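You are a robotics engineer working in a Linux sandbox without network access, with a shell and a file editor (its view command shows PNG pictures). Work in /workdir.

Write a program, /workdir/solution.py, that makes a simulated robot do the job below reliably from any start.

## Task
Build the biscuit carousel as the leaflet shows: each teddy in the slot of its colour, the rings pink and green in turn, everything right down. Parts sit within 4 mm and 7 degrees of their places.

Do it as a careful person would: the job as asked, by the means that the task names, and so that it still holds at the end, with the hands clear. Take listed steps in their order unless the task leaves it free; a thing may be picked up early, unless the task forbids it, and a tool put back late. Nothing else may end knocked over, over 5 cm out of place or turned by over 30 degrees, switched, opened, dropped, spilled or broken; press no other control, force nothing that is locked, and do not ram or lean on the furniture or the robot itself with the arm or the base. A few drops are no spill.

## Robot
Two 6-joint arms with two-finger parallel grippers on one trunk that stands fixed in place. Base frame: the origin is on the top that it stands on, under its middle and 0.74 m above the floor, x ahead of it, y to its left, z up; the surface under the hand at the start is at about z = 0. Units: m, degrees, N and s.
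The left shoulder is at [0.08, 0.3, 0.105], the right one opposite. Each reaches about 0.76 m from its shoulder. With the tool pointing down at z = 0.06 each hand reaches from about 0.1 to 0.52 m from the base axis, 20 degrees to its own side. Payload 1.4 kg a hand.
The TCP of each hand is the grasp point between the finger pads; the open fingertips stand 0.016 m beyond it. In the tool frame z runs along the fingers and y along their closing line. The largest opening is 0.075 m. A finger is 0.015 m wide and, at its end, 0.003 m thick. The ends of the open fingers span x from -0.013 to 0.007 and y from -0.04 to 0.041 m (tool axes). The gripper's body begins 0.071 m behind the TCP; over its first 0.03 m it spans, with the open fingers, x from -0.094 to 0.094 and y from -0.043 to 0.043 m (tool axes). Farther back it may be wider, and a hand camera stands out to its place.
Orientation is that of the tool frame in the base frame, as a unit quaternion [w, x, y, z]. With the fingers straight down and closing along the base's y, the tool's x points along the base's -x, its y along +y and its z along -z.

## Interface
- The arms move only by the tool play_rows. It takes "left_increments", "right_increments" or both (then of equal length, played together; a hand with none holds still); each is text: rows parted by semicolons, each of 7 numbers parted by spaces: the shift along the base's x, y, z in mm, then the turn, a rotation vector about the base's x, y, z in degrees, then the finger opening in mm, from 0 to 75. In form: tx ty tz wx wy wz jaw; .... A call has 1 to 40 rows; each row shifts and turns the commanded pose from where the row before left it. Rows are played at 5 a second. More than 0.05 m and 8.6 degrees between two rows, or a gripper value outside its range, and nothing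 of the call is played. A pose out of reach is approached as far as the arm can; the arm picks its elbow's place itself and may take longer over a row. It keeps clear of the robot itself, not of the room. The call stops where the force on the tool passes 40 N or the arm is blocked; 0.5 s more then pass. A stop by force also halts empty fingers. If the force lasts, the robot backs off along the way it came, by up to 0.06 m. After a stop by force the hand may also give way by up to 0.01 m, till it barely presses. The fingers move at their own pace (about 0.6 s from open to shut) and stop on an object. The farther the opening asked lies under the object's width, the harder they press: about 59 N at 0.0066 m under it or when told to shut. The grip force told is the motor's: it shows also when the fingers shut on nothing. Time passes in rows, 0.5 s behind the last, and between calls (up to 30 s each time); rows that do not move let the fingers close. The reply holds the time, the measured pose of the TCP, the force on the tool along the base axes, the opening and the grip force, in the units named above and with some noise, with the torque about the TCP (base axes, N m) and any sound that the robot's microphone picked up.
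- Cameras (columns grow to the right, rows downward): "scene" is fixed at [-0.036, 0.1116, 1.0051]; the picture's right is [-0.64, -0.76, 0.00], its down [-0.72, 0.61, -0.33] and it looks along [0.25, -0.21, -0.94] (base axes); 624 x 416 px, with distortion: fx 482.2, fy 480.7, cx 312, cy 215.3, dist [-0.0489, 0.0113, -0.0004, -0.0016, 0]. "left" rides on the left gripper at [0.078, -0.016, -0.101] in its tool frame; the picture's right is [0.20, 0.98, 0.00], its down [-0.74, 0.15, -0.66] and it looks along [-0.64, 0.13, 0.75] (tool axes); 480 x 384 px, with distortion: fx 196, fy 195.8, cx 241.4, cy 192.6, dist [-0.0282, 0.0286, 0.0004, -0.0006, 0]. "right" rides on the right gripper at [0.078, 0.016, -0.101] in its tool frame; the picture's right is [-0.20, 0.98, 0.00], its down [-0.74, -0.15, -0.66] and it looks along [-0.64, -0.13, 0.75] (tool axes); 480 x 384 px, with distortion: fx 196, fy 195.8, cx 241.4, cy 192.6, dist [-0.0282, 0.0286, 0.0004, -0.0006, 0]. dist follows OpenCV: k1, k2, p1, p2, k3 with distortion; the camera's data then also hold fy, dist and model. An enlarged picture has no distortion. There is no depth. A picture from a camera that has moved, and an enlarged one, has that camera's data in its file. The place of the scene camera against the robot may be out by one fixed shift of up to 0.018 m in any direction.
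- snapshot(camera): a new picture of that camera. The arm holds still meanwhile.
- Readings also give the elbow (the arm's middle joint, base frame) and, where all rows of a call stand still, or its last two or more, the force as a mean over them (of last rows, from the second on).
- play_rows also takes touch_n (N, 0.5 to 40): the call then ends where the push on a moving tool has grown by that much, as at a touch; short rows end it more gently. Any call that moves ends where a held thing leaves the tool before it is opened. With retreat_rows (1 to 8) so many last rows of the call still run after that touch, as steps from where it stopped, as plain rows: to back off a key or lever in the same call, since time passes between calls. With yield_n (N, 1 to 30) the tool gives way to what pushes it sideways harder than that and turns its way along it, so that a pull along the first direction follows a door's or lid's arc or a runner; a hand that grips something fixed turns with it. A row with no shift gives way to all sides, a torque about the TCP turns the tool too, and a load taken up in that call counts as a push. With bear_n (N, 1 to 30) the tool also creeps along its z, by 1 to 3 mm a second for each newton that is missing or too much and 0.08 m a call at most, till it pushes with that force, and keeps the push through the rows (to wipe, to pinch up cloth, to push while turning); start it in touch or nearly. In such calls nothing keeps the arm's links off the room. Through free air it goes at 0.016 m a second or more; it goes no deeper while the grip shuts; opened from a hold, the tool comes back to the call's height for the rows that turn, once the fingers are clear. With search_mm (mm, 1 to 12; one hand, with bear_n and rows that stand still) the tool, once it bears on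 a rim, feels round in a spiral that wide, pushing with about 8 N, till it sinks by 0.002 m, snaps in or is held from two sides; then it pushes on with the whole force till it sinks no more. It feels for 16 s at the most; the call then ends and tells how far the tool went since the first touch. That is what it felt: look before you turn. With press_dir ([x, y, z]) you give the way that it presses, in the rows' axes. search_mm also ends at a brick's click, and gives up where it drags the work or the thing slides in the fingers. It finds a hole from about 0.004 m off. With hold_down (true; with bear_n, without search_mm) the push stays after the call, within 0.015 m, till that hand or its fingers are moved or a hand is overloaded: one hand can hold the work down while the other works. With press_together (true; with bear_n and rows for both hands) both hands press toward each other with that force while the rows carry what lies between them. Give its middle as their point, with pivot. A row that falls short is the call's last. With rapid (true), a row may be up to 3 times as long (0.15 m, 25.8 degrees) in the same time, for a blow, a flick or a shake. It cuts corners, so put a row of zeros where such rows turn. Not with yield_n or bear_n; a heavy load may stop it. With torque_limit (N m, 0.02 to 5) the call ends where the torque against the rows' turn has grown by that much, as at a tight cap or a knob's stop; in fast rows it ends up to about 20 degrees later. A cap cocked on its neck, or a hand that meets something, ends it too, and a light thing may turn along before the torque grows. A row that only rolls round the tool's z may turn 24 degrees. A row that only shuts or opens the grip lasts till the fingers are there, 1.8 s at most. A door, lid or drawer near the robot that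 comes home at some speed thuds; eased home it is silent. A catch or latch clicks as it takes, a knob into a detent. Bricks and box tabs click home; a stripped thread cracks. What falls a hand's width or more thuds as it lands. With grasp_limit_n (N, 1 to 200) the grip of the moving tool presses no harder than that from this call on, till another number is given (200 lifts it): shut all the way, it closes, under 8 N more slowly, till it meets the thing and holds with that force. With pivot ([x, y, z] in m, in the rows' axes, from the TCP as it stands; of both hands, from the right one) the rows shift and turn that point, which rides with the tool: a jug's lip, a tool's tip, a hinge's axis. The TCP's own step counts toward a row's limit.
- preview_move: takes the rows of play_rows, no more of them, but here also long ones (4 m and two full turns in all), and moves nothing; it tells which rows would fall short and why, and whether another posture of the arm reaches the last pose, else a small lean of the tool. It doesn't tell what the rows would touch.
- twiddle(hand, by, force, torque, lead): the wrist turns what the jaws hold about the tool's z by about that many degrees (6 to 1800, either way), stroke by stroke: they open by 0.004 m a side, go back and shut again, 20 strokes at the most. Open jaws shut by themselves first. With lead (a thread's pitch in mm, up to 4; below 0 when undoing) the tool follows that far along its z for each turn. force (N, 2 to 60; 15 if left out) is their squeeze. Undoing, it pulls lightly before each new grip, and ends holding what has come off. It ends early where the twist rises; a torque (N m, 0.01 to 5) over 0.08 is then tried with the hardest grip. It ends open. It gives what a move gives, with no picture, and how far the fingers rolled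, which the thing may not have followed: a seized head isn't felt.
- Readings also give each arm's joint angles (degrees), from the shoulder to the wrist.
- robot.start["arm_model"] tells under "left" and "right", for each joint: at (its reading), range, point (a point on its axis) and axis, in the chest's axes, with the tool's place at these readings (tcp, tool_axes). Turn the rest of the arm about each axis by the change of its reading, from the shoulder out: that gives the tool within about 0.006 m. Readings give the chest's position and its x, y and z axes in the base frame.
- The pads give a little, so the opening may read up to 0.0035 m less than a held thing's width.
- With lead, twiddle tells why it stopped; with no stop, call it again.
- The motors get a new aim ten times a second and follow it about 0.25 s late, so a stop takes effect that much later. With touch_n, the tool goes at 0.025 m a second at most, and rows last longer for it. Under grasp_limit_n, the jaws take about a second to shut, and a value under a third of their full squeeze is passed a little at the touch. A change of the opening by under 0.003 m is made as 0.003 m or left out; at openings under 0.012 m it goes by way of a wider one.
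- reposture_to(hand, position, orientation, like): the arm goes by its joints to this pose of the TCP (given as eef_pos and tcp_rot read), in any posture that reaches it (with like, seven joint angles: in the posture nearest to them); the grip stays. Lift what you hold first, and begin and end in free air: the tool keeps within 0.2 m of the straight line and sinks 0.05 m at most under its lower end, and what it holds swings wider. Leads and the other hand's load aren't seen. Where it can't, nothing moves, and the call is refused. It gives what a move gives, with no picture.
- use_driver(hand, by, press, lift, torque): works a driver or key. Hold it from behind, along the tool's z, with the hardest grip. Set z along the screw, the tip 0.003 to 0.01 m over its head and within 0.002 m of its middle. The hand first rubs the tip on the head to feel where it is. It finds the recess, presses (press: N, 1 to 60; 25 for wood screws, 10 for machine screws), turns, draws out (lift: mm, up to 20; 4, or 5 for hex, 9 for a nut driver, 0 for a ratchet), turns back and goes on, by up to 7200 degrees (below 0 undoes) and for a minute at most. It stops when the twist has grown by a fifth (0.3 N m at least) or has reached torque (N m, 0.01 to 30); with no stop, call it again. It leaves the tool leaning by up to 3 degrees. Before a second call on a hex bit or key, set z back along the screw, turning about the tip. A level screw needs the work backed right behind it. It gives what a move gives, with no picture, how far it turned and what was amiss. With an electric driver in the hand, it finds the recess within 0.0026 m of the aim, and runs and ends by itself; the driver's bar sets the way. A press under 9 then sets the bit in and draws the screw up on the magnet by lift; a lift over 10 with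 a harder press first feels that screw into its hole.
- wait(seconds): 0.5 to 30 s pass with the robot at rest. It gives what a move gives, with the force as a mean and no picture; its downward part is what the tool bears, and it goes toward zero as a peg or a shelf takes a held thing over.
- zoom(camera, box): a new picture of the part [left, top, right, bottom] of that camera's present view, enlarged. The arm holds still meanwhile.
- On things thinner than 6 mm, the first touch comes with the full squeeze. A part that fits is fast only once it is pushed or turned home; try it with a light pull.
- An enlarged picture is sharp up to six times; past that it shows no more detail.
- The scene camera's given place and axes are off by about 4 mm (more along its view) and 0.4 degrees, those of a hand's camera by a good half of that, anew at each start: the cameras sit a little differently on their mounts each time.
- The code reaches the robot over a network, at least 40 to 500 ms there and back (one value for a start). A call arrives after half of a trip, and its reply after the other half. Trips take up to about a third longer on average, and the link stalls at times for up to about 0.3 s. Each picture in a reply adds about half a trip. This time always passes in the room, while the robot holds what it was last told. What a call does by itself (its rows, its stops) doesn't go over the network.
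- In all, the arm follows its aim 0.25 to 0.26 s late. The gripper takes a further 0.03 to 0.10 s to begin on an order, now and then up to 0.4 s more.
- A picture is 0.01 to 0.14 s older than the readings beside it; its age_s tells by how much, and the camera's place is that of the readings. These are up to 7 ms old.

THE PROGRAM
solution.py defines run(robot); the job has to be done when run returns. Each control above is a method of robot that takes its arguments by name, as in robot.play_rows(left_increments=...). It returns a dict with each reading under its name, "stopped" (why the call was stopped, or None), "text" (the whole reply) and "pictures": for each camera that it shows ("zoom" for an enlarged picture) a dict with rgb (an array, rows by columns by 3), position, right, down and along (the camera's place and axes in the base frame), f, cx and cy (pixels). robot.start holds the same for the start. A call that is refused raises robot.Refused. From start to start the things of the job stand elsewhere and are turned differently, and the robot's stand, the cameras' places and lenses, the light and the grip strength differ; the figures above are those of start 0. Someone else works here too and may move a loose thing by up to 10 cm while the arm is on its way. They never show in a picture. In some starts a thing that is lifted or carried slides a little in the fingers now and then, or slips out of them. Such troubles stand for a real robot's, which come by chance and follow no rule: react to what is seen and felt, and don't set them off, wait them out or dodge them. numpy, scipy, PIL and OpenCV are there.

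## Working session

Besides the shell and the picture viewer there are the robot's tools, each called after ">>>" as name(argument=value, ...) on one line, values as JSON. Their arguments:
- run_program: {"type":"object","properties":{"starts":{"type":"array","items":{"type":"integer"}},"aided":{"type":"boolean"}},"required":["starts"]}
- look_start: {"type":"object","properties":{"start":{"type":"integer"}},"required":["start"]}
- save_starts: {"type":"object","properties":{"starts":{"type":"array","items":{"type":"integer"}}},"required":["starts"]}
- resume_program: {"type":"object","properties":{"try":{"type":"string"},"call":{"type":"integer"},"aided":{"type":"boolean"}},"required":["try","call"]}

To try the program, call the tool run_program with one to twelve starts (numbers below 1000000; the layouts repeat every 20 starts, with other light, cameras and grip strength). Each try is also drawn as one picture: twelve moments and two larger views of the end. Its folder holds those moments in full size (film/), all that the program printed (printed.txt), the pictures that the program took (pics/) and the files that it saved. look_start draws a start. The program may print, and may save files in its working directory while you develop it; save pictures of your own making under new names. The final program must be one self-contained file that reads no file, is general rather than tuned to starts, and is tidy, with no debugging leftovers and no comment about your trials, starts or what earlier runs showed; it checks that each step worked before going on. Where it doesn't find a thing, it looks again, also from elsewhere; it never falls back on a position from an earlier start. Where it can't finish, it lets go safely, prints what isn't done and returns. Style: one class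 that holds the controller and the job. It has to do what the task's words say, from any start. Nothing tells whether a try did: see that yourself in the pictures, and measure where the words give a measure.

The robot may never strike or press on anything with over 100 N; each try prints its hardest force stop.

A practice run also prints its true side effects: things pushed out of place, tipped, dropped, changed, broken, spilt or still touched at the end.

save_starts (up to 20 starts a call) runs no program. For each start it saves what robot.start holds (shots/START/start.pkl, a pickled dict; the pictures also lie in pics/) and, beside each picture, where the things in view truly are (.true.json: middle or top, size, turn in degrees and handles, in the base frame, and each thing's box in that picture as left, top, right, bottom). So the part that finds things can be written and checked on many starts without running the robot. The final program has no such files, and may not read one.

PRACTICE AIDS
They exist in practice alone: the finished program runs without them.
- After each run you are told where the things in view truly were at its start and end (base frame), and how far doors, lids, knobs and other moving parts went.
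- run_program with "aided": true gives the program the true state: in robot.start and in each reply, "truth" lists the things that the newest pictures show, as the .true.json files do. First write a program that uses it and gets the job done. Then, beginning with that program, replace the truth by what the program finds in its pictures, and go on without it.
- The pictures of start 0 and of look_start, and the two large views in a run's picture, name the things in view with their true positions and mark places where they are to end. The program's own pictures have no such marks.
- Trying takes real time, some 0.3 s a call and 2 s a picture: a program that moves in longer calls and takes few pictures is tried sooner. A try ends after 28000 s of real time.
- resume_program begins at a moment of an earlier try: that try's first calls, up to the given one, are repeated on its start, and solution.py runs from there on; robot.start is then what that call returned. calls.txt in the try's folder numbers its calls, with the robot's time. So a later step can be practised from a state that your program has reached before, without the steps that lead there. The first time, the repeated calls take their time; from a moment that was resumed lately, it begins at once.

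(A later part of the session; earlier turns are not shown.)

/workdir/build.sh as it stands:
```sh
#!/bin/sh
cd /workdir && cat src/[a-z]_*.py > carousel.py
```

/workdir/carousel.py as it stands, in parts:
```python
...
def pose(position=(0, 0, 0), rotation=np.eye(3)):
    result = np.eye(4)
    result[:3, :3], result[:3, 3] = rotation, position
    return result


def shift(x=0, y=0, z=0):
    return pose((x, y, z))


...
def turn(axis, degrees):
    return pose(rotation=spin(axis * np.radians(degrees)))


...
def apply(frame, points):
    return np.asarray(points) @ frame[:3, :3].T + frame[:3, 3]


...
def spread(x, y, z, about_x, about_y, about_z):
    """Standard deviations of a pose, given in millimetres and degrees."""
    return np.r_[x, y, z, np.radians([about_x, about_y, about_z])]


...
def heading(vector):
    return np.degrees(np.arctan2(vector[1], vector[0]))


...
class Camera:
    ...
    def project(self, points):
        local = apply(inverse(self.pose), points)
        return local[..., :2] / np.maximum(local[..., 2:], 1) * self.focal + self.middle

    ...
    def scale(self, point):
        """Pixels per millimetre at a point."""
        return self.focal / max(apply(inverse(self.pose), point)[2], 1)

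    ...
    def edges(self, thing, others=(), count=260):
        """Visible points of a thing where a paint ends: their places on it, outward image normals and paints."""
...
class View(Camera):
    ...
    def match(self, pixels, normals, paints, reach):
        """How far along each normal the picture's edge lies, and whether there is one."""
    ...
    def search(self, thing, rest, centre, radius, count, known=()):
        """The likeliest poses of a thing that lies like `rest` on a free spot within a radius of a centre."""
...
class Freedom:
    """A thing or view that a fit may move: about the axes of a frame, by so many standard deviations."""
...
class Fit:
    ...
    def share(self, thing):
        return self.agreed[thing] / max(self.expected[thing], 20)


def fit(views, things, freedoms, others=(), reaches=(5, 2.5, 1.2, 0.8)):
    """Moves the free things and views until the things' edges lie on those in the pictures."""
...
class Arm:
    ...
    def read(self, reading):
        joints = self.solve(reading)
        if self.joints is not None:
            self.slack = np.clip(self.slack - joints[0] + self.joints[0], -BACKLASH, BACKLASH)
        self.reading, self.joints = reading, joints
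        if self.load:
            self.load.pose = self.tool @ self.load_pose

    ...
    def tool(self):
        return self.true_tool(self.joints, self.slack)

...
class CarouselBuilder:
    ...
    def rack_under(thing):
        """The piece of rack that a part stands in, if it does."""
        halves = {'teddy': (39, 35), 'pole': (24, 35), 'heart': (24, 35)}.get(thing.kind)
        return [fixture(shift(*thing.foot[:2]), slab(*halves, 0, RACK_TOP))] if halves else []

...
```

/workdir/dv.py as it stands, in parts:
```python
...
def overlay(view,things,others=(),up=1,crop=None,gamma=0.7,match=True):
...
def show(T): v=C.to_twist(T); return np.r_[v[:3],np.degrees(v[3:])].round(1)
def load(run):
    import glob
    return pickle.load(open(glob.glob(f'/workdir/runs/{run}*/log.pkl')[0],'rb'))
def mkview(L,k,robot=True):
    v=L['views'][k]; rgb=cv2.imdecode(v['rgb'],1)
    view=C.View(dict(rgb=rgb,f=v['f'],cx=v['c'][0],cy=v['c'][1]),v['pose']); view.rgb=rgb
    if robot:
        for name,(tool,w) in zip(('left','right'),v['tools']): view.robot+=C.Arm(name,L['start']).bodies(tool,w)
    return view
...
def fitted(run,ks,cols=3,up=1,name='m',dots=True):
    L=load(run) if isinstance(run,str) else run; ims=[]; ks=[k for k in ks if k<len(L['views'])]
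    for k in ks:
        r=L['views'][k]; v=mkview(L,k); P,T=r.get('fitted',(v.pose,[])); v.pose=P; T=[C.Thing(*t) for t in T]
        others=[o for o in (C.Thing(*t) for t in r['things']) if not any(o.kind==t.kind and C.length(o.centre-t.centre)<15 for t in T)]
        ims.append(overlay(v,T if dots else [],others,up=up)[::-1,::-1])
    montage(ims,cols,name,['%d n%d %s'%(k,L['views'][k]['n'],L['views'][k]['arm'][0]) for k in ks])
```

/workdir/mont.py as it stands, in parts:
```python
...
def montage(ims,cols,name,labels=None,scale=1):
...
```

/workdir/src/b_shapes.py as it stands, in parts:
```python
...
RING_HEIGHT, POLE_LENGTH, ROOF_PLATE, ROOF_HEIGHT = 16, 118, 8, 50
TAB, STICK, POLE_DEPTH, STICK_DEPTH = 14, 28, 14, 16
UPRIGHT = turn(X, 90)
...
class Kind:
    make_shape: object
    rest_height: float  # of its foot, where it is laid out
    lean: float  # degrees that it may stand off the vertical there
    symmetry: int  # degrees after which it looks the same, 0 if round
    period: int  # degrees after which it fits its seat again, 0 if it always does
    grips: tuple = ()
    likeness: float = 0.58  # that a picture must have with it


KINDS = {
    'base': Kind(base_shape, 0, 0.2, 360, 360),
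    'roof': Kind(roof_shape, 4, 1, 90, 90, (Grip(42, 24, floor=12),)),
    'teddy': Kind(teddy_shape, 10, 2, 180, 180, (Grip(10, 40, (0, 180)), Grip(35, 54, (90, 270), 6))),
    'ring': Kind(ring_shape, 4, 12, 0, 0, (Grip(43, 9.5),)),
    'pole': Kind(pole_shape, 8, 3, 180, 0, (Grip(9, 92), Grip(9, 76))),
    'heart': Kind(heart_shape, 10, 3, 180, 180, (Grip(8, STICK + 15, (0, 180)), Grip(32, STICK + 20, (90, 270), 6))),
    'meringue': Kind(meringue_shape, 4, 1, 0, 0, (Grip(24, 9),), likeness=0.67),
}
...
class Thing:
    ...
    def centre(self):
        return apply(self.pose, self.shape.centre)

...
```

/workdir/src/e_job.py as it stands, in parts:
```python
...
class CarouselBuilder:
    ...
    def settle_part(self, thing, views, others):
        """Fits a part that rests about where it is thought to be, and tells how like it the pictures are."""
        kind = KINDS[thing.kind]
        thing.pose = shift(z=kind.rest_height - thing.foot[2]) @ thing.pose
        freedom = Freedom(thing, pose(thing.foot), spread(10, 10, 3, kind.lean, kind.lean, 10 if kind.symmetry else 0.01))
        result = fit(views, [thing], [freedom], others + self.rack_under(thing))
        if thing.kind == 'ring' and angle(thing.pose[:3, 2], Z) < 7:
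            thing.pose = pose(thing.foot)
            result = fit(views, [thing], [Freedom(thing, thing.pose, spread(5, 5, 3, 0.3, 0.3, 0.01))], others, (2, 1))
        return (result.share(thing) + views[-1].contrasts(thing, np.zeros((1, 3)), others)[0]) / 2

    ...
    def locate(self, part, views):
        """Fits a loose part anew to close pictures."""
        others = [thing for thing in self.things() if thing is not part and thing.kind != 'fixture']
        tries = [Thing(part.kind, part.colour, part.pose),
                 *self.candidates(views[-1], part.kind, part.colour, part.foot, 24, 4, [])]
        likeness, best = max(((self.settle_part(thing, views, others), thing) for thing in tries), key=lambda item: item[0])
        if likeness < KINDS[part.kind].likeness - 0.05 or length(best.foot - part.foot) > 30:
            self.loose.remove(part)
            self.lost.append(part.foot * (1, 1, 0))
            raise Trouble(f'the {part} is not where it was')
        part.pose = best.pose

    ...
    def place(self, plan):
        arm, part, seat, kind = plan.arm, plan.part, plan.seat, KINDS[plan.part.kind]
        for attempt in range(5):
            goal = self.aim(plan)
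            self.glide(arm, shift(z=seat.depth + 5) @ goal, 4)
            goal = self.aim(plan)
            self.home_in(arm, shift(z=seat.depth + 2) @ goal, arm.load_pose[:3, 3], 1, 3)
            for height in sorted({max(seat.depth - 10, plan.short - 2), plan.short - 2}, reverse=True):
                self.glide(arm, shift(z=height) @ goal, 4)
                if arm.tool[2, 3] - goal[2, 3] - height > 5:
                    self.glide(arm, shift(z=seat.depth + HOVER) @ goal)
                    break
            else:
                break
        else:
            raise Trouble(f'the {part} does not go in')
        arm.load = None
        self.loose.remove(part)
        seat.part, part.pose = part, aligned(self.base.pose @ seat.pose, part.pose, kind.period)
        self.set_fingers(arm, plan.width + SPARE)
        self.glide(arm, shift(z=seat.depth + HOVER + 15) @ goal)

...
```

>>> resume_program(try="014_start4", call=306, aided=true)

```text
start 4: the program ran to its end; ended at 710 s after 61 calls; force stops 0; side effects: cr pole0 is still touched; picture: runs/015_start4/film.png
truly, at the start (base frame, m): carousel base middle [0.364, -0.054, 0.065], turned -89.0 degrees; carousel teddy middle [0.401, 0.175, 0.042], turned -90.0 degrees; striped sugar pole middle [0.466, 0.301, 0.067], turned -90.0 degrees; meringue middle [0.267, -0.217, 0.017], turned -87.0 degrees; carousel teddy middle [0.401, 0.295, 0.042], turned -90.0 degrees; striped sugar pole middle [0.466, 0.253, 0.067], turned -90.0 degrees; meringue middle [0.27, -0.267, 0.017], turned -87.0 degrees; carousel teddy middle [0.401, 0.115, 0.042], turned -90.0 degrees; striped sugar pole middle [0.466, 0.205, 0.067], turned -90.0 degrees; meringue middle [0.272, -0.317, 0.017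], turned -87.0 degrees; carousel teddy middle [0.401, 0.235, 0.042], turned -90.0 degrees; striped sugar pole middle [0.466, 0.157, 0.067], turned -90.0 degrees; meringue middle [0.275, -0.367, 0.017], turned -87.0 degrees; ring biscuit middle [0.315, 0.315, 0.016], turned 150.0 degrees; ring biscuit middle [0.331, 0.205, 0.016], turned -90.0 degrees; ring biscuit middle [0.331, 0.123, 0.016], turned -90.0 degrees
truly, at the end (base frame, m): carousel base middle [0.362, -0.053, 0.065], turned -90.0 degrees; carousel teddy middle [0.305, -0.054, 0.047], turned -90.0 degrees; striped sugar pole middle [0.403, -0.093, 0.085], turned -141.0 degrees; meringue middle [0.267, -0.217, 0.017], turned -87.0 degrees; carousel teddy middle [0.362, -0.112, 0.047], turned 179.0 degrees; striped sugar pole middle [0.465, 0.253, 0.067], turned -90.0 degrees; meringue middle [0.27, -0.267, 0.017], turned -87.0 degrees; carousel teddy middle [0.421, -0.054, 0.047], turned -91.0 degrees; striped sugar pole middle [0.465, 0.205, 0.067], turned -90.0 degrees; meringue middle [0.272, -0.317, 0.017], turned -87.0 degrees; carousel teddy middle [0.363, 0.005, 0.047], turned 0.0 degrees; striped sugar pole middle [0.465, 0.157, 0.067], turned -90.0 degrees; meringue middle [0.275, -0.367, 0.017], turned -87.0 degrees; ring biscuit middle [0.363, -0.054, 0.068], turned 136.0 degrees; ring biscuit middle [0.362, -0.053, 0.084], turned -135.0 degrees; ring biscuit middle [0.363, -0.053, 0.1], turned -134.0 degrees
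86]   glide [-0.2 -0.1 -6.6] miss [ 0.9 -0.4  5.8] F [2.6, -2.5, 5.4]
[348 t687]  sight v14 shares 0.64/256 0.89/64 part [ 0.1 -0.4 -1.1  0.2  0.4  0. ] base [-2.7  0.9 -0.6  0.3  0.4 -0.4] TRUE [404. -93.  88.] yaw -141.0 tilt 2
[349 t690]   glide [ 0.7 -2.7 -7. ] miss [0.7 0.9 0.3] F [2.3, -2.0, 1.4]
[351 t690]  sight v16 shares 0.69/251 0.91/75 part [-0.1  0.3  0.2 -0.1 -0.1 -0.3] base [-1.4  0.4 -1.3  0.  -0.1  0.1] TRUE [406. -95.  81.] yaw -141.0 tilt 1
[352 t692]   glide [-0.5 -0.3 -3.4] miss [-0.3  0.5 -3.9] F [3.2, -3.2, 0.3]
[353 t694]   glide [-0.   0.3  3.9] miss [-0.9  0.2 -1.9] F [2.0, -2.5, 1.2]
[354 t695]   glide [ 0.4 -0.3  1.9] miss [0.4 1.1 2.5] F [-2.8, 2.3, -1.8]
[355 t696]   glide [-0.5 -0.9 -2.5] miss [-0.1  0.8 -0.1] F [2.1, -1.6, 1.2]
[356 t698]   glide [ -0.1  -0.6 -11.9] miss [0.1 0.  1.2] F [3.5, -3.9, 2.4]
[357 t699]   glide [-0.  -0.2 -7.2] miss [0.1 0.2 6.2] F [2.6, -1.5, 5.8]
[360 t700]  sight v18 shares 0.65/248 0.86/74 part [ 0.2  0.8 -0.3 -0.2  0.2 -0.1] base [-2.4  0.6 -0.9  0.2  0.4 -0.4] TRUE [405. -93.  86.] yaw -140.0 tilt 1
[361 t703]   glide [ 0.7 -2.8 -4.3] miss [-0.4  0.7 -3.5] F [0.9, -0.3, 0.7]
[363 t703]  sight v20 shares 0.68/233 0.89/81 part [ 0.1  0.6  0.2  0.  -0.3  0.2] base [-2.7  0.3 -1.7  0.1  0.4 -0.4] TRUE [405. -95.  78.] yaw -140.0 tilt 1
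[364 t705]   glide [-0.7 -1.   0. ] miss [ 0.7  0.6 -0.7] F [0.0, 2.1, -1.7]
[365 t707]   glide [ -0.7  -0.3 -11.3] miss [0.5 0.1 1.4] F [2.2, -2.4, 3.0]
[366 t708]   glide [-0.3 -0.2 -7.4] miss [ 1.3 -0.5  6.5] F [-0.8, 0.0, 3.3]
Trying again: the red pole does not go in.
Traceback (most recent call last):
  File "/workdir/carousel.py", line 1310, in complete
    return self.fill(seat)
           ~~~~~~~~~^^^^^^
  File "/workdir/carousel.py", line 1303, in fill
    self.place(plan)
    ~~~~~~~~~~^^^^^^
  File "/workdir/carousel.py", line 1270, in place
    raise Trouble(f'the {part} does not go in')
carousel.Trouble: the red pole does not go in

During handling of the above exception, another exception occurred:

Traceback (most recent call last):
  File "/workdir/harness.py", line 75, in main
    try: f(d)
         ~^^^
  File "solution.py", line 6, in go
    if not seat.part: d.complete(seat); d.checkpoint()
                      ~~~~~~~~~~^^^^^^
  File "/workdir/carousel.py", line 1313, in complete
    self.recover()
    ~~~~~~~~~~~~^^
  File "/workdir/carousel.py", line 1319, in recover
    raise RuntimeError('load')
RuntimeError: load

[367 t710] real 185 s
```

```bash
cd /workdir && head -40 runs/015_start4/printed.txt | cut -c1-220; python3 -c "
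import dv
dv.fitted('015',[0,1,2,3,4,5],3)"
```

```text
[306 t0] PLAN red pole left cost 8 tilt 35 width 9 short 0
[309 t636]  locate v0 like 0.79 [466.7 306.6  65.3] moved [ 2.   1.6  0.4  0.  -0.2 30.7] TRUE [465. 301.  67.] yaw -90.0 tilt 0
[311 t639]  locate v1 like 0.72 [468.8 306.8  71.6] moved [  -0.9   -0.4    6.3    1.2    0.1 -106.5] TRUE [465. 301.  67.] yaw -90.0 tilt 0
[314 t645]  held width 7.9 force 40.1
[317 t653]  sight v2 shares 0.69/264 0.86/73 part [ 0.4 -1.5 -3.9 -0.5  0.2 -0. ] base [ 0.3 -0.8 -2.1 -0.   0.3 -0.5] TRUE [402. -92.  89.] yaw -140.0 tilt 0
[318 t656]   glide [ 4.5 -3.7 -8.1] miss [-1.4  1.8  2.6] F [0.0, -0.8, 2.3]
[320 t656]  sight v4 shares 0.65/252 0.86/72 part [ 0.3  0.4 -1.6 -0.8 -0.1 -0.1] base [-0.6 -0.5 -2.2 -0.   0.3 -0.2] TRUE [405. -93.  85.] yaw -141.0 tilt 1
[321 t658]   glide [ 1.5 -2.5 -6.9] miss [-0.7  0.4 -2.2] F [-2.9, 2.4, -1.6]
[322 t660]   glide [0.6 0.  2.2] miss [-0.4  0.5 -0.1] F [0.8, -0.9, -0.6]
[323 t661]   glide [ -0.1  -0.4 -11.9] miss [0.4 0.5 1.4] F [2.0, -2.2, 1.4]
[324 t663]   glide [-0.4 -0.8 -7.4] miss [ 1.2 -0.1  5.9] F [-0.2, 1.3, 2.3]
[327 t664]  sight v6 shares 0.67/256 0.86/76 part [-0.5  0.1 -0.4 -0.1  0.7 -0. ] base [-0.4 -0.8 -2.4  0.   0.2 -0.2] TRUE [405. -95.  85.] yaw -141.0 tilt 1
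[328 t667]   glide [ 1.1 -0.4 -4.3] miss [-0.2  1.2 -4.1] F [2.7, -4.2, 1.6]
[330 t667]  sight v8 shares 0.71/235 0.93/80 part [ 0.9 -0.  -1.9 -0.9 -0.9  0.2] base [-1.7  0.7 -0.2  0.3  0.7 -0.3] TRUE [406. -95.  76.] yaw -141.0 tilt 1
[331 t669]   glide [ 0.7 -0.9  1.8] miss [1.2 0.7 3. ] F [-2.0, 1.9, -2.0]
[332 t671]   glide [-0.7 -1.3 -3. ] miss [ 1.   0.8 -0.2] F [-2.9, 3.8, -1.4]
[333 t672]   glide [-1.1 -0.9  0.2] miss [1.3 0.6 0.6] F [0.9, 0.2, -0.1]
[334 t673]   glide [-1.  -0.6 -0.6] miss [ 0.9  0.4 -1.4] F [2.8, -2.2, 0.4]
[335 t675]   glide [ -0.5  -0.4 -10.6] miss [ 0.7 -0.3  0.8] F [2.7, -1.9, 2.6]
[336 t676]   glide [-0.1 -0.2 -6.8] miss [ 0.9 -0.6  6.2] F [2.2, -1.3, 5.4]
[339 t678]  sight v10 shares 0.63/256 0.84/64 part [-0.8 -0.3 -0.2  0.3  1.  -0.2] base [-2.6  0.6  0.   0.6  0.9 -0.8] TRUE [404. -94.  88.] yaw -142.0 tilt 2
[340 t680]   glide [ 1.2 -1.9 -7.2] miss [ 0.4  1.2 -3.1] F [2.6, -2.6, 0.8]
[342 t680]  sight v12 shares 0.66/242 0.88/75 part [ 1.1  0.5 -0.3 -0.1 -1.4  0.2] base [-2.1  0.2 -0.8  0.   0.3 -0.4] TRUE [406. -95.  77.] yaw -142.0 tilt 1
[343 t682]   glide [-0.6 -0.3  0.7] miss [ 0.4  0.1 -1.4] F [0.7, 0.3, -0.3]
[344 t684]   glide [  0.1   0.  -10.6] miss [ 0.4 -0.1  0.6] F [-1.0, -1.1, 0.4]
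[345 t686]   glide [-0.2 -0.1 -6.6] miss [ 0.9 -0.4  5.8] F [2.6, -2.5, 5.4]
[348 t687]  sight v14 shares 0.64/256 0.89/64 part [ 0.1 -0.4 -1.1  0.2  0.4  0. ] base [-2.7  0.9 -0.6  0.3  0.4 -0.4] TRUE [404. -93.  88.] yaw -141.0 tilt 2
[349 t690]   glide [ 0.7 -2.7 -7. ] miss [0.7 0.9 0.3] F [2.3, -2.0, 1.4]
[351 t690]  sight v16 shares 0.69/251 0.91/75 part [-0.1  0.3  0.2 -0.1 -0.1 -0.3] base [-1.4  0.4 -1.3  0.  -0.1  0.1] TRUE [406. -95.  81.] yaw -141.0 tilt 1
[352 t692]   glide [-0.5 -0.3 -3.4] miss [-0.3  0.5 -3.9] F [3.2, -3.2, 0.3]
[353 t694]   glide [-0.   0.3  3.9] miss [-0.9  0.2 -1.9] F [2.0, -2.5, 1.2]
[354 t695]   glide [ 0.4 -0.3  1.9] miss [0.4 1.1 2.5] F [-2.8, 2.3, -1.8]
[355 t696]   glide [-0.5 -0.9 -2.5] miss [-0.1  0.8 -0.1] F [2.1, -1.6, 1.2]
[356 t698]   glide [ -0.1  -0.6 -11.9] miss [0.1 0.  1.2] F [3.5, -3.9, 2.4]
[357 t699]   glide [-0.  -0.2 -7.2] miss [0.1 0.2 6.2] F [2.6, -1.5, 5.8]
[360 t700]  sight v18 shares 0.65/248 0.86/74 part [ 0.2  0.8 -0.3 -0.2  0.2 -0.1] base [-2.4  0.6 -0.9  0.2  0.4 -0.4] TRUE [405. -93.  86.] yaw -140.0 tilt 1
[361 t703]   glide [ 0.7 -2.8 -4.3] miss [-0.4  0.7 -3.5] F [0.9, -0.3, 0.7]
[363 t703]  sight v20 shares 0.68/233 0.89/81 part [ 0.1  0.6  0.2  0.  -0.3  0.2] base [-2.7  0.3 -1.7  0.1  0.4 -0.4] TRUE [405. -95.  78.] yaw -140.0 tilt 1
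[364 t705]   glide [-0.7 -1.   0. ] miss [ 0.7  0.6 -0.7] F [0.0, 2.1, -1.7]
[365 t707]   glide [ -0.7  -0.3 -11.3] miss [0.5 0.1 1.4] F [2.2, -2.4, 3.0]
```

View /workdir/v/m.png

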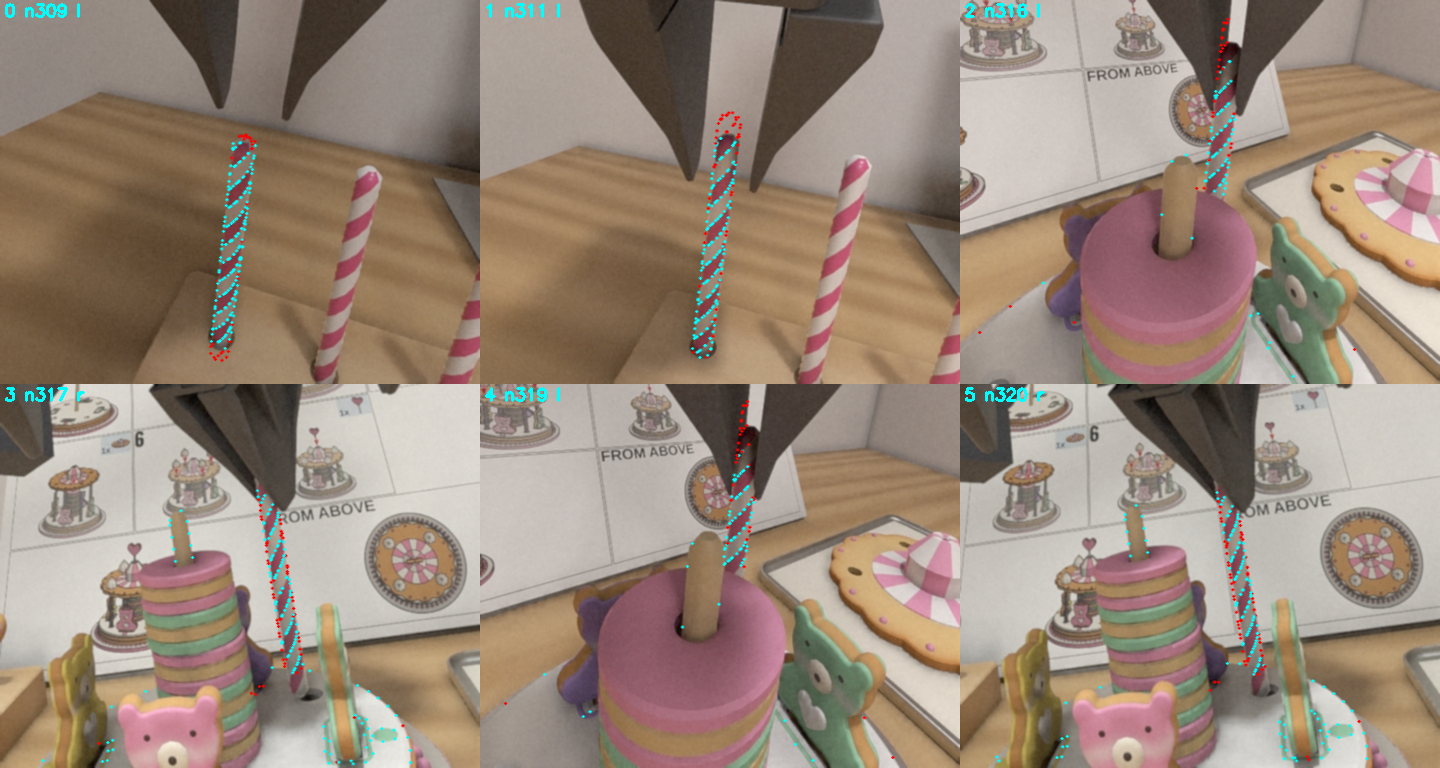

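```bash
cd /workdir
sed -i 's/TAB, STICK, POLE_DEPTH, STICK_DEPTH = 14, 28, 14, 16/TAB, STICK, POLE_DEPTH, STICK_DEPTH = 14, 28, 20, 16/' src/b_shapes.py && ./build.sh && cat > t13.py <<'EOF'
from dv import *
from carousel import *
import carousel as C
for run,ks in (('015',[0,1]),('014',None)):
    L=load(run)
    if ks is None: ks=[k for k,v in enumerate(L['views']) if 'pole' in v['tag']][:2]
    views=[mkview(L,k) for k in ks]; print(run,ks)
    for vs in (views[:1],views[1:],views):
      for ys in (10,200):
        probe=Thing('pole','red',shift(z=8))
        out=[]
        for st in vs[-1].search(probe,shift(z=8),np.array([466,305,0]),24,4):
            t=Thing('pole','red',st)
            r=fit(vs,[t],[Freedom(t,pose(t.foot),spread(10,10,3,3,3,ys))],CarouselBuilder.rack_under(t))
            out.append('%s y%d %.2f'%(t.centre.round(1),heading(t.pose[:3,0])%180,r.share(t)))
        print(len(vs),ys,*out,sep=' | ')
EOF
python3 t13.py
```

```text
015 [0, 1]
1 | 10 | [467.4 306.8  66.5] y172 0.85 | [470.7 307.5  72.6] y80 0.77 | [464.8 306.2  64.3] y125 0.89
1 | 200 | [466.5 306.6  64.5] y144 0.87 | [469.7 307.2  72.2] y66 0.77 | [465.6 306.3  64.2] y131 0.89
1 | 10 | [468.2 306.3  68.7] y14 0.78 | [468.4 306.4  71.4] y40 0.75 | [463.8 306.7  62.8] y113 0.67
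1 | 200 | [467.7 306.2  68.5] y8 0.79 | [468.2 306.2  70.5] y30 0.77 | [454.6 308.   66.7] y74 0.01
2 | 10 | [468.6 306.7  68. ] y13 0.80 | [469.1 306.8  70.5] y41 0.74 | [467.7 305.9  59.6] y104 0.81
2 | 200 | [468.4 306.7  68.1] y13 0.80 | [468.8 306.9  70.1] y37 0.73 | [463.7 306.7  57.7] y59 0.46
014 [78, 79]
1 | 10 | [468.6 306.9  69.1] y26 0.83 | [469.6 307.   71.9] y62 0.78 | [464.5 306.1  64.6] y124 0.88
1 | 200 | [467.7 306.6  68.7] y14 0.81 | [468.7 306.9  70.8] y43 0.80 | [465.9 306.1  64.6] y137 0.89
1 | 10 | [467.7 306.2  70.9] y27 0.79 | [468.6 306.4  71.9] y41 0.72 | [464.8 305.9  58.7] y73 0.85
1 | 200 | [468.  306.   70.6] y22 0.75 | [468.6 306.2  71.3] y34 0.72 | [463.6 308.2  62. ] y90 0.02
2 | 10 | [467.  306.4  70.2] y19 0.79 | [467.6 306.2  72. ] y39 0.78 | [466.4 306.6  57.6] y75 0.87
2 | 200 | [467.1 306.5  69.6] y15 0.72 | [470.8 306.8  68.9] y38 0.38 | [465.2 307.   61. ] y98 0.16
```

```bash
cd /workdir && cat > t13.py <<'EOF'
from dv import *
from carousel import *
import carousel as C
def screw(s): return shift(z=s)@turn(Z,s*180/19)
def score(vs,t,others):
    tot=0
    for v in vs:
        P,n,pa=v.edges(t,[*others,*v.robot]); sc=v.scale(t.centre)
        off,f=v.match(v.project(apply(t.pose,P)),n,pa,max(2,0.8*sc)); ok=f&(abs(off)<2.5*np.hypot(.4,.2*sc)); tot+=2*ok.sum()-len(P)
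    return tot
ims=[]
for run,ks in (('015',[0,1]),('014',[78,79])):
    L=load(run)
    views=[mkview(L,k) for k in ks]; print(run,ks)
    for vs in (views[:1],views[1:],views):
        probe=Thing('pole','red',shift(z=8))
        for st in vs[-1].search(probe,shift(z=8),np.array([466,305,0]),24,2):
            t=Thing('pole','red',st); R=CarouselBuilder.rack_under(t)
            for it in range(2):
                r=fit(vs,[t],[Freedom(t,pose(t.foot),spread(10,10,3,3,3,60))],R)
                P=t.pose; S=[score(vs,Thing('pole','red',P@screw(s)),R) for s in range(-12,13,2)]
                if it==0: print('    ',S)
                t.pose=P@screw(np.argmax(S)*2-12)
            print(len(vs),t.centre.round(1),heading(t.pose[:3,0])%180,r.share(t),show(t.pose)[3:5])
        if len(vs)==1: ims.append(overlay(vs[0],[t],R,up=2,crop=(t.centre,300))[::-1,::-1][:,150:450])
montage(ims,4,'m',None)
EOF
python3 t13.py
```

```text
015 [0, 1]
     [np.int64(125), np.int64(115), np.int64(136), np.int64(141), np.int64(126), np.int64(142), np.int64(148), np.int64(137), np.int64(133), np.int64(121), np.int64(112), np.int64(135), np.int64(100)]
1 [466.5 306.6  64.2] 141.6449621955027 0.907103825136612 [0.7 0. ]
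     [np.int64(147), np.int64(150), np.int64(129), np.int64(137), np.int64(139), np.int64(125), np.int64(120), np.int64(103), np.int64(109), np.int64(100), np.int64(84), np.int64(83), np.int64(80)]
1 [467.1 306.7  63.4] 139.4859831510696 0.8983957219251337 [0.5 0.4]
     [np.int64(130), np.int64(127), np.int64(134), np.int64(128), np.int64(140), np.int64(122), np.int64(115), np.int64(125), np.int64(109), np.int64(93), np.int64(98), np.int64(94), np.int64(93)]
1 [467.5 306.2  64.1] 145.57197202080374 0.8325581395348837 [0.5 0.4]
     [np.int64(125), np.int64(142), np.int64(125), np.int64(133), np.int64(119), np.int64(120), np.int64(112), np.int64(110), np.int64(108), np.int64(118), np.int64(92), np.int64(96), np.int64(66)]
1 [467.7 306.2  67.4] 178.6181156029238 0.8404255319148937 [0.5 0.5]
     [np.int64(220), np.int64(244), np.int64(260), np.int64(252), np.int64(259), np.int64(224), np.int64(243), np.int64(219), np.int64(204), np.int64(204), np.int64(214), np.int64(196), np.int64(176)]
2 [468.5 306.7  60.7] 123.76057500347477 0.8392370572207084 [-0.1  1.1]
     [np.int64(230), np.int64(249), np.int64(237), np.int64(223), np.int64(255), np.int64(217), np.int64(193), np.int64(211), np.int64(168), np.int64(183), np.int64(171), np.int64(146), np.int64(157)]
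2 [468.4 306.7  63.6] 151.29605015232815 0.8383084577114428 [0.2 1. ]
014 [78, 79]
     [np.int64(119), np.int64(130), np.int64(139), np.int64(146), np.int64(149), np.int64(122), np.int64(127), np.int64(125), np.int64(118), np.int64(106), np.int64(113), np.int64(112), np.int64(101)]
1 [466.6 306.4  68.1] 178.54173447812443 0.893048128342246 [ 0.7 -0.1]
     [np.int64(124), np.int64(144), np.int64(166), np.int64(126), np.int64(132), np.int64(118), np.int64(125), np.int64(111), np.int64(103), np.int64(98), np.int64(115), np.int64(92), np.int64(81)]
1 [466.9 306.5  63.6] 140.1660845860938 0.907608695652174 [0.6 0.3]
     [np.int64(139), np.int64(118), np.int64(125), np.int64(140), np.int64(117), np.int64(116), np.int64(105), np.int64(102), np.int64(93), np.int64(88), np.int64(97), np.int64(93), np.int64(74)]
1 [467.3 306.2  52.2] 26.115695434123126 0.8125 [-0.1  0.9]
     [np.int64(122), np.int64(130), np.int64(115), np.int64(119), np.int64(125), np.int64(111), np.int64(97), np.int64(111), np.int64(82), np.int64(86), np.int64(96), np.int64(70), np.int64(82)]
1 [467.1 306.2  58.7] 87.57090306635746 0.8461538461538461 [0.3 0.8]
     [np.int64(225), np.int64(239), np.int64(265), np.int64(254), np.int64(251), np.int64(221), np.int64(236), np.int64(210), np.int64(207), np.int64(194), np.int64(198), np.int64(188), np.int64(158)]
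2 [467.  306.5  55.5] 60.80153389923743 0.8457446808510638 [0.1 0.9]
     [np.int64(176), np.int64(203), np.int64(234), np.int64(181), np.int64(195), np.int64(175), np.int64(166), np.int64(173), np.int64(131), np.int64(175), np.int64(152), np.int64(134), np.int64(101)]
2 [467.  306.5  55.6] 61.49325113940243 0.8426666666666667 [0.2 0.9]
```

View /workdir/v/m.png

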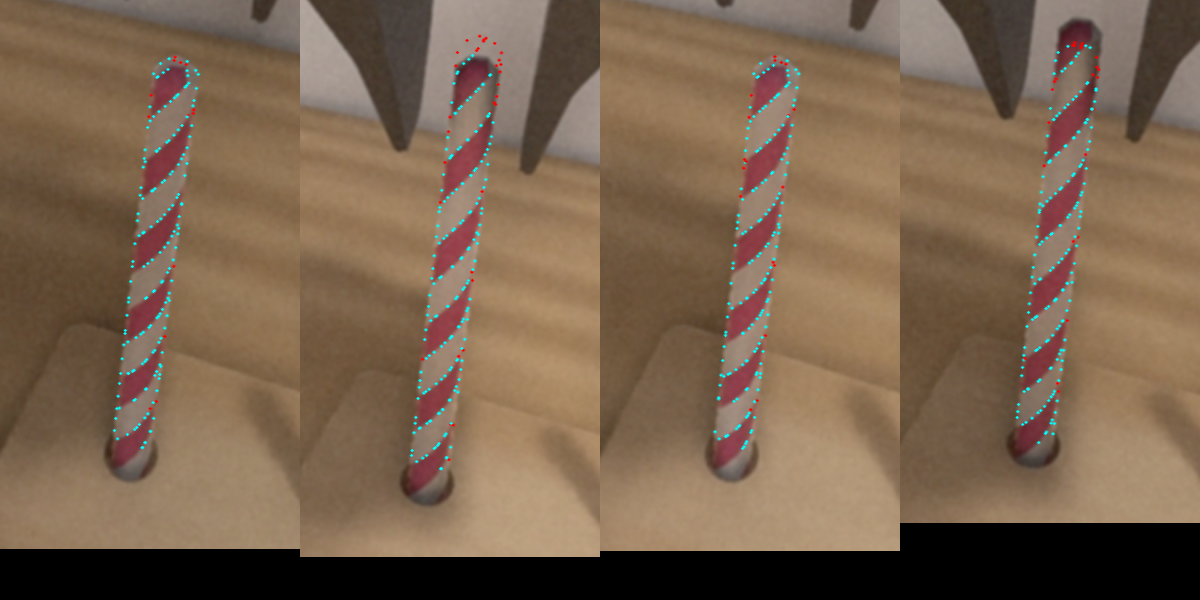

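```bash
cd /workdir && python3 - <<'EOF'
import re
p='src/b_shapes.py'; s=open(p).read()
s=s.replace("""    lean: float  # degrees that it may stand off the vertical there
""","""    leeway: tuple  # how far it may be off that height, off the vertical and off a guess at its turn
""")
s=s.replace("Kind(base_shape, 0, 0.2, 360, 360)","Kind(base_shape, 0, (3, 0.2, 10), 360, 360)")
s=s.replace("Kind(roof_shape, 4, 1, 90, 90,","Kind(roof_shape, 4, (3, 1, 10), 90, 90,")
s=s.replace("Kind(teddy_shape, 10, 2, 180, 180,","Kind(teddy_shape, 10, (3, 2, 10), 180, 180,")
s=s.replace("Kind(ring_shape, 4, 12, 0, 0,","Kind(ring_shape, 4, (3, 12, 0.01), 0, 0,")
s=s.replace("Kind(pole_shape, 8, 3, 180, 0,","Kind(pole_shape, 8, (0.1, 3, 90), 180, 0,")
s=s.replace("Kind(heart_shape, 10, 3, 180, 180,","Kind(heart_shape, 10, (3, 3, 10), 180, 180,")
s=s.replace("Kind(meringue_shape, 4, 1, 0, 0,","Kind(meringue_shape, 4, (3, 1, 0.01), 0, 0,")
open(p,'w').write(s)
p='src/e_job.py'; s=open(p).read()
s=s.replace("""        freedom = Freedom(thing, pose(thing.foot), spread(10, 10, 3, kind.lean, kind.lean, 10 if kind.symmetry else 0.01))
""","""        rise, lean, yaw = kind.leeway
        freedom = Freedom(thing, pose(thing.foot), spread(10, 10, rise, lean, lean, yaw))
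""")
s=s.replace("if arm.tool[2, 3] - goal[2, 3] - height > 5:","if arm.tool[2, 3] - goal[2, 3] - height > 7:")
s=s.replace("KINDS[part.kind].likeness - 0.05","KINDS[part.kind].likeness - 0.2")
open(p,'w').write(s)
EOF
./build.sh
```

```text
(no output)
```

>>> resume_program(try="014_start4", call=306, aided=true)

```text
start 4: the program ran to its end; ended at 752 s after 84 calls; force stops 0; side effects: cr pole1 is still touched; picture: runs/016_start4/film.png
truly, at the start (base frame, m): carousel base middle [0.364, -0.054, 0.065], turned -89.0 degrees; carousel teddy middle [0.401, 0.175, 0.042], turned -90.0 degrees; striped sugar pole middle [0.466, 0.301, 0.067], turned -90.0 degrees; meringue middle [0.267, -0.217, 0.017], turned -87.0 degrees; carousel teddy middle [0.401, 0.295, 0.042], turned -90.0 degrees; striped sugar pole middle [0.466, 0.253, 0.067], turned -90.0 degrees; meringue middle [0.27, -0.267, 0.017], turned -87.0 degrees; carousel teddy middle [0.401, 0.115, 0.042], turned -90.0 degrees; striped sugar pole middle [0.466, 0.205, 0.067], turned -90.0 degrees; meringue middle [0.272, -0.317, 0.017], turned -87.0 degrees; carousel teddy middle [0.401, 0.235, 0.042], turned -90.0 degrees; striped sugar pole middle [0.466, 0.157, 0.067], turned -90.0 degrees; meringue middle [0.275, -0.367, 0.017], turned -87.0 degrees; ring biscuit middle [0.315, 0.315, 0.016], turned 150.0 degrees; ring biscuit middle [0.331, 0.205, 0.016], turned -90.0 degrees; ring biscuit middle [0.331, 0.123, 0.016], turned -90.0 degrees
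truly, at the end (base frame, m): carousel base middle [0.364, -0.054, 0.065], turned -89.0 degrees; carousel teddy middle [0.306, -0.054, 0.047], turned -90.0 degrees; striped sugar pole middle [0.406, -0.096, 0.067], turned -139.0 degrees; meringue middle [0.267, -0.217, 0.017], turned -87.0 degrees; carousel teddy middle [0.364, -0.112, 0.047], turned 179.0 degrees; striped sugar pole middle [0.404, -0.007, 0.088], turned -128.0 degrees; meringue middle [0.27, -0.267, 0.017], turned -87.0 degrees; carousel teddy middle [0.422, -0.054, 0.047], turned -90.0 degrees; striped sugar pole middle [0.465, 0.205, 0.067], turned -90.0 degrees; meringue middle [0.272, -0.317, 0.017], turned -87.0 degrees; carousel teddy middle [0.363, 0.005, 0.047], turned 0.0 degrees; striped sugar pole middle [0.465, 0.157, 0.067], turned -90.0 degrees; meringue middle [0.275, -0.367, 0.017], turned -87.0 degrees; ring biscuit middle [0.364, -0.054, 0.068], turned 137.0 degrees; ring biscuit middle [0.364, -0.053, 0.084], turned -134.0 degrees; ring biscuit middle [0.364, -0.053, 0.1], turned -133.0 degrees
es 0.74/288 0.81/88 part [ 0.7  0.3  0.2  0.2  1.4 -0.1] base [-1.   0.4 -1.2  0.   0.1 -0.3] TRUE [404.  -9.  90.] yaw -130.0 tilt 2
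[371 t730]   glide [ 0.7 -1.2 -5.3] miss [-1.4  0.9 -1.4] F [2.5, -0.9, 0.5]
[373 t730]  sight v24 shares 0.72/280 0.83/96 part [-0.1 -0.  -0.9 -0.4 -0.1 -0.2] base [-1.3  0.1 -0.8 -0.1  0.  -0.1] TRUE [405. -10.  84.] yaw -131.0 tilt 1
[374 t732]   glide [ 0.7 -0.5 -2.1] miss [-1.   0.3  1.4] F [1.9, -2.5, 0.8]
[375 t734]   glide [ 0.8 -0.4 -1.4] miss [0.9 1.5 0. ] F [-0.6, -1.3, 2.0]
[376 t735]   glide [-1.  -1.3 -0. ] miss [ 0.6  1.4 -2.2] F [-0.5, 1.2, -0.1]
[377 t736]   glide [-0.8 -1.3  2.2] miss [-0.2  0.4  0.5] F [-0.2, 0.8, -2.1]
[378 t738]   glide [  0.3   0.1 -12.5] miss [-0.4  0.4  1.6] F [0.1, 0.3, 1.1]
[379 t739]   glide [  0.3  -0.4 -13.6] miss [ 4.  -3.2  7.9] F [1.0, -0.4, 6.7]
[382 t741]  sight v26 shares 0.73/287 0.88/88 part [ 0.1  0.2 -0.3 -0.1  2.5 -0.1] base [-0.9  0.2 -0.9  0.1  0.1  0. ] TRUE [403.  -8.  89.] yaw -129.0 tilt 3
[383 t744]   glide [ 1.5 -1.4 -4.2] miss [-1.4  0.6 -1.3] F [2.3, -2.3, 0.6]
[385 t744]  sight v28 shares 0.70/280 0.84/96 part [ 0.4  0.4 -0.3 -0.1 -0.3 -0. ] base [-1.  -0.2 -1.  -0.2  0.1 -0.1] TRUE [405. -10.  84.] yaw -129.0 tilt 1
[386 t746]   glide [ 0.6 -0.5 -2. ] miss [-0.5  0.7  1. ] F [2.8, -2.4, 0.8]
[387 t747]   glide [ 0.7 -0.2 -1. ] miss [-0.   0.7 -0.4] F [-0.6, -0.5, 1.2]
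[388 t749]   glide [ -0.3  -0.9 -11.6] miss [ 0.3  1.  -0.4] F [0.1, 0.6, 0.9]
[389 t750]   glide [ -0.4  -1.3 -11.6] miss [ 3.7 -2.7  7.9] F [1.2, -0.5, 5.5]
Trying again: the red pole does not go in.
Traceback (most recent call last):
  File "/workdir/carousel.py", line 1311, in complete
    return self.fill(seat)
           ~~~~~~~~~^^^^^^
  File "/workdir/carousel.py", line 1304, in fill
    self.place(plan)
    ~~~~~~~~~~^^^^^^
  File "/workdir/carousel.py", line 1271, in place
    raise Trouble(f'the {part} does not go in')
carousel.Trouble: the red pole does not go in

During handling of the above exception, another exception occurred:

Traceback (most recent call last):
  File "/workdir/harness.py", line 75, in main
    try: f(d)
         ~^^^
  File "solution.py", line 6, in go
    if not seat.part: d.complete(seat); d.checkpoint()
                      ~~~~~~~~~~^^^^^^
  File "/workdir/carousel.py", line 1314, in complete
    self.recover()
    ~~~~~~~~~~~~^^
  File "/workdir/carousel.py", line 1320, in recover
    raise RuntimeError('load')
RuntimeError: load

[390 t752] real 246 s
```

```bash
cd /workdir && head -48 runs/016_start4/printed.txt | cut -c1-220; python3 -c "
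import dv
dv.fitted('016',[8,9,10,11,12,13],3)"
```

```text
[306 t0] PLAN red pole left cost 8 tilt 35 width 9 short 0
[309 t636]  locate v0 like 0.78 [463.2 305.8  66.9] moved [ 2.6  3.1  2.1 -1.6  0.7  9.9] TRUE [465. 301.  67.] yaw -90.0 tilt 0
[311 t639]  locate v1 like 0.71 [464.8 306.4  67. ] moved [  -0.5   -1.    -0.     0.4    0.6 -162.5] TRUE [465. 301.  67.] yaw -90.0 tilt 0
[314 t646]  held width 7.9 force 39.1
[317 t653]  sight v2 shares 0.68/249 0.89/71 part [-1.  -2.   1.1 -0.9  2.4  0.6] base [-0.9  0.2 -0.6 -0.   0.3 -0.1] TRUE [403. -97.  94.] yaw -139.0 tilt 3
[318 t656]   glide [ 2.2  2.8 -5.1] miss [-1.   0.4 -0.7] F [2.6, -2.1, 0.6]
[320 t656]  sight v4 shares 0.64/228 0.83/77 part [ 0.6  0.8  0.4 -0.6 -0.5  0. ] base [-1.1  0.1 -0.9  0.1  0.6 -0.2] TRUE [406. -95.  89.] yaw -139.0 tilt 1
[321 t658]   glide [ 0.7 -1.5 -2.2] miss [-1.5  1.   2.6] F [-0.6, -0.1, 0.9]
[322 t660]   glide [ 1.4 -1.  -2.6] miss [-0.6  0.7 -1.3] F [0.0, -0.4, 0.7]
[323 t661]   glide [ 0.1 -0.3  1.3] miss [-0.2  0.3 -3. ] F [1.9, -1.5, 1.1]
[324 t662]   glide [-0.3 -0.2  3. ] miss [ 0.1  1.4 -2.1] F [-0.5, -0.1, -1.3]
[325 t664]   glide [-0.5 -1.  -9.9] miss [1.2 0.5 1.6] F [3.3, -2.0, 0.7]
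[326 t666]   glide [ -0.8  -0.4 -13.6] miss [ 0.9 -0.4  4.5] F [2.4, -2.4, 2.1]
[330 t670]  sight v6 shares 0.64/285 0.84/89 part [-1.2 -0.4  0.6  1.6 -0.5 -0.5] base [-0.7  0.2 -1.1  0.3  0.3 -0.1] TRUE [406. -96.  67.] yaw -139.0 tilt 0
[330 t670]  INSPECT [2.3 1.5]
[330 t670] checkpoint
[330 t670] PLAN red pole left cost 7 tilt 35 width 9 short 0
[332 t678]  locate v8 like 0.80 [468.7 257.8  67. ] moved [ 4.   2.9  2.6  0.3 -1.8 47.5] TRUE [465. 253.  67.] yaw -90.0 tilt 0
[334 t681]  locate v9 like 0.74 [470.4 257.7  67. ] moved [-1.1  0.5  0.   0.3 -0.7 13.5] TRUE [465. 253.  67.] yaw -90.0 tilt 0
[337 t688]  held width 7.9 force 22.6
[340 t693]  sight v10 shares 0.74/294 0.84/73 part [ 2.4 -2.4 -6.8 -0.9 -1.1  0.3] base [-1.   0.2 -1.3  0.   0.2 -0.1] TRUE [402.  -8. 102.] yaw -132.0 tilt 2
[341 t696]   glide [  5.2  -2.5 -17.6] miss [ 1.2 -0.5  1.2] F [-2.8, 2.0, -1.6]
[343 t696]  sight v12 shares 0.74/282 0.82/95 part [ 0.2  0.  -1.4 -0.3 -0.4 -0. ] base [-1.2 -0.1 -1.5 -0.   0.2 -0.2] TRUE [407. -10.  87.] yaw -133.0 tilt 1
[344 t699]   glide [-0.4 -0.8 -5.3] miss [-0.   0.2 -2. ] F [0.4, 1.3, 1.3]
[345 t700]   glide [-0.4 -0.1  2. ] miss [-0.4 -0.  -1.9] F [0.6, -0.4, 0.6]
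[346 t701]   glide [0.1 0.2 1.9] miss [ 0.6  1.2 -2. ] F [0.2, -0.6, -1.0]
[347 t702]   glide [-0.6 -0.7  2. ] miss [-0.3  0.3 -1.7] F [0.8, -0.1, -0.2]
[348 t704]   glide [ -0.1  -0.1 -10.3] miss [-0.1  0.3  2.3] F [2.5, -2.1, 0.1]
[349 t706]   glide [  0.2  -0.4 -14.3] miss [ 4.  -2.5  8.8] F [1.3, -1.0, 5.6]
[352 t707]  sight v14 shares 0.73/290 0.86/95 part [ 0.7  0.2 -0.3 -0.2  1.4  0.4] base [-1.7  0.1 -1.2  0.1  0.  -0.2] TRUE [403.  -8.  88.] yaw -132.0 tilt 2
[353 t710]   glide [ 1.3 -1.6 -3.5] miss [-1.1  0.1 -1. ] F [3.6, -2.4, 0.6]
[355 t710]  sight v16 shares 0.74/275 0.85/100 part [ 0.1  0.3 -0.1 -0.  -0.2 -0.2] base [-1.6 -0.1 -1.1 -0.2  0.2 -0.3] TRUE [405. -11.  84.] yaw -132.0 tilt 1
[356 t712]   glide [ 0.9  0.  -2.1] miss [0.2 0.7 1. ] F [0.9, -1.4, 0.4]
[357 t714]   glide [ -0.4  -0.4 -13. ] miss [-0.   0.9 -0.7] F [2.6, -1.0, 0.6]
[358 t716]   glide [ -0.   -0.9 -11.3] miss [ 3.6 -2.3  8. ] F [-0.1, 1.3, 3.6]
[361 t718]  sight v18 shares 0.71/296 0.80/90 part [-0.3 -0.1 -0.3 -0.1  1.3 -0.1] base [-1.6 -0.3 -0.7  0.1  0.2 -0.1] TRUE [404. -10.  91.] yaw -132.0 tilt 2
[362 t720]   glide [ 1.  -0.6 -6.3] miss [-0.9  0.3 -1.5] F [3.3, -2.0, 1.4]
[364 t720]  sight v20 shares 0.74/276 0.85/99 part [-0.3  0.  -0.6 -0.3 -0.1 -0.2] base [-1.   0.2 -0.9  0.1  0.1  0.1] TRUE [405. -11.  84.] yaw -131.0 tilt 1
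[365 t722]   glide [ 0.5  0.8 -2.3] miss [-0.4  0.3  0.1] F [2.0, -1.6, 1.2]
[366 t724]   glide [  0.3  -0.1 -12.1] miss [ 0.   1.  -0.4] F [-0.2, -0.3, 0.3]
[367 t726]   glide [ -0.1  -0.8 -11.6] miss [ 3.2 -2.7  8.1] F [1.6, -1.2, 5.0]
[370 t728]  sight v22 shares 0.74/288 0.81/88 part [ 0.7  0.3  0.2  0.2  1.4 -0.1] base [-1.   0.4 -1.2  0.   0.1 -0.3] TRUE [404.  -9.  90.] yaw -130.0 tilt 2
[371 t730]   glide [ 0.7 -1.2 -5.3] miss [-1.4  0.9 -1.4] F [2.5, -0.9, 0.5]
[373 t730]  sight v24 shares 0.72/280 0.83/96 part [-0.1 -0.  -0.9 -0.4 -0.1 -0.2] base [-1.3  0.1 -0.8 -0.1  0.  -0.1] TRUE [405. -10.  84.] yaw -131.0 tilt 1
[374 t732]   glide [ 0.7 -0.5 -2.1] miss [-1.   0.3  1.4] F [1.9, -2.5, 0.8]
[375 t734]   glide [ 0.8 -0.4 -1.4] miss [0.9 1.5 0. ] F [-0.6, -1.3, 2.0]
[376 t735]   glide [-1.  -1.3 -0. ] miss [ 0.6  1.4 -2.2] F [-0.5, 1.2, -0.1]
[377 t736]   glide [-0.8 -1.3  2.2] miss [-0.2  0.4  0.5] F [-0.2, 0.8, -2.1]
```

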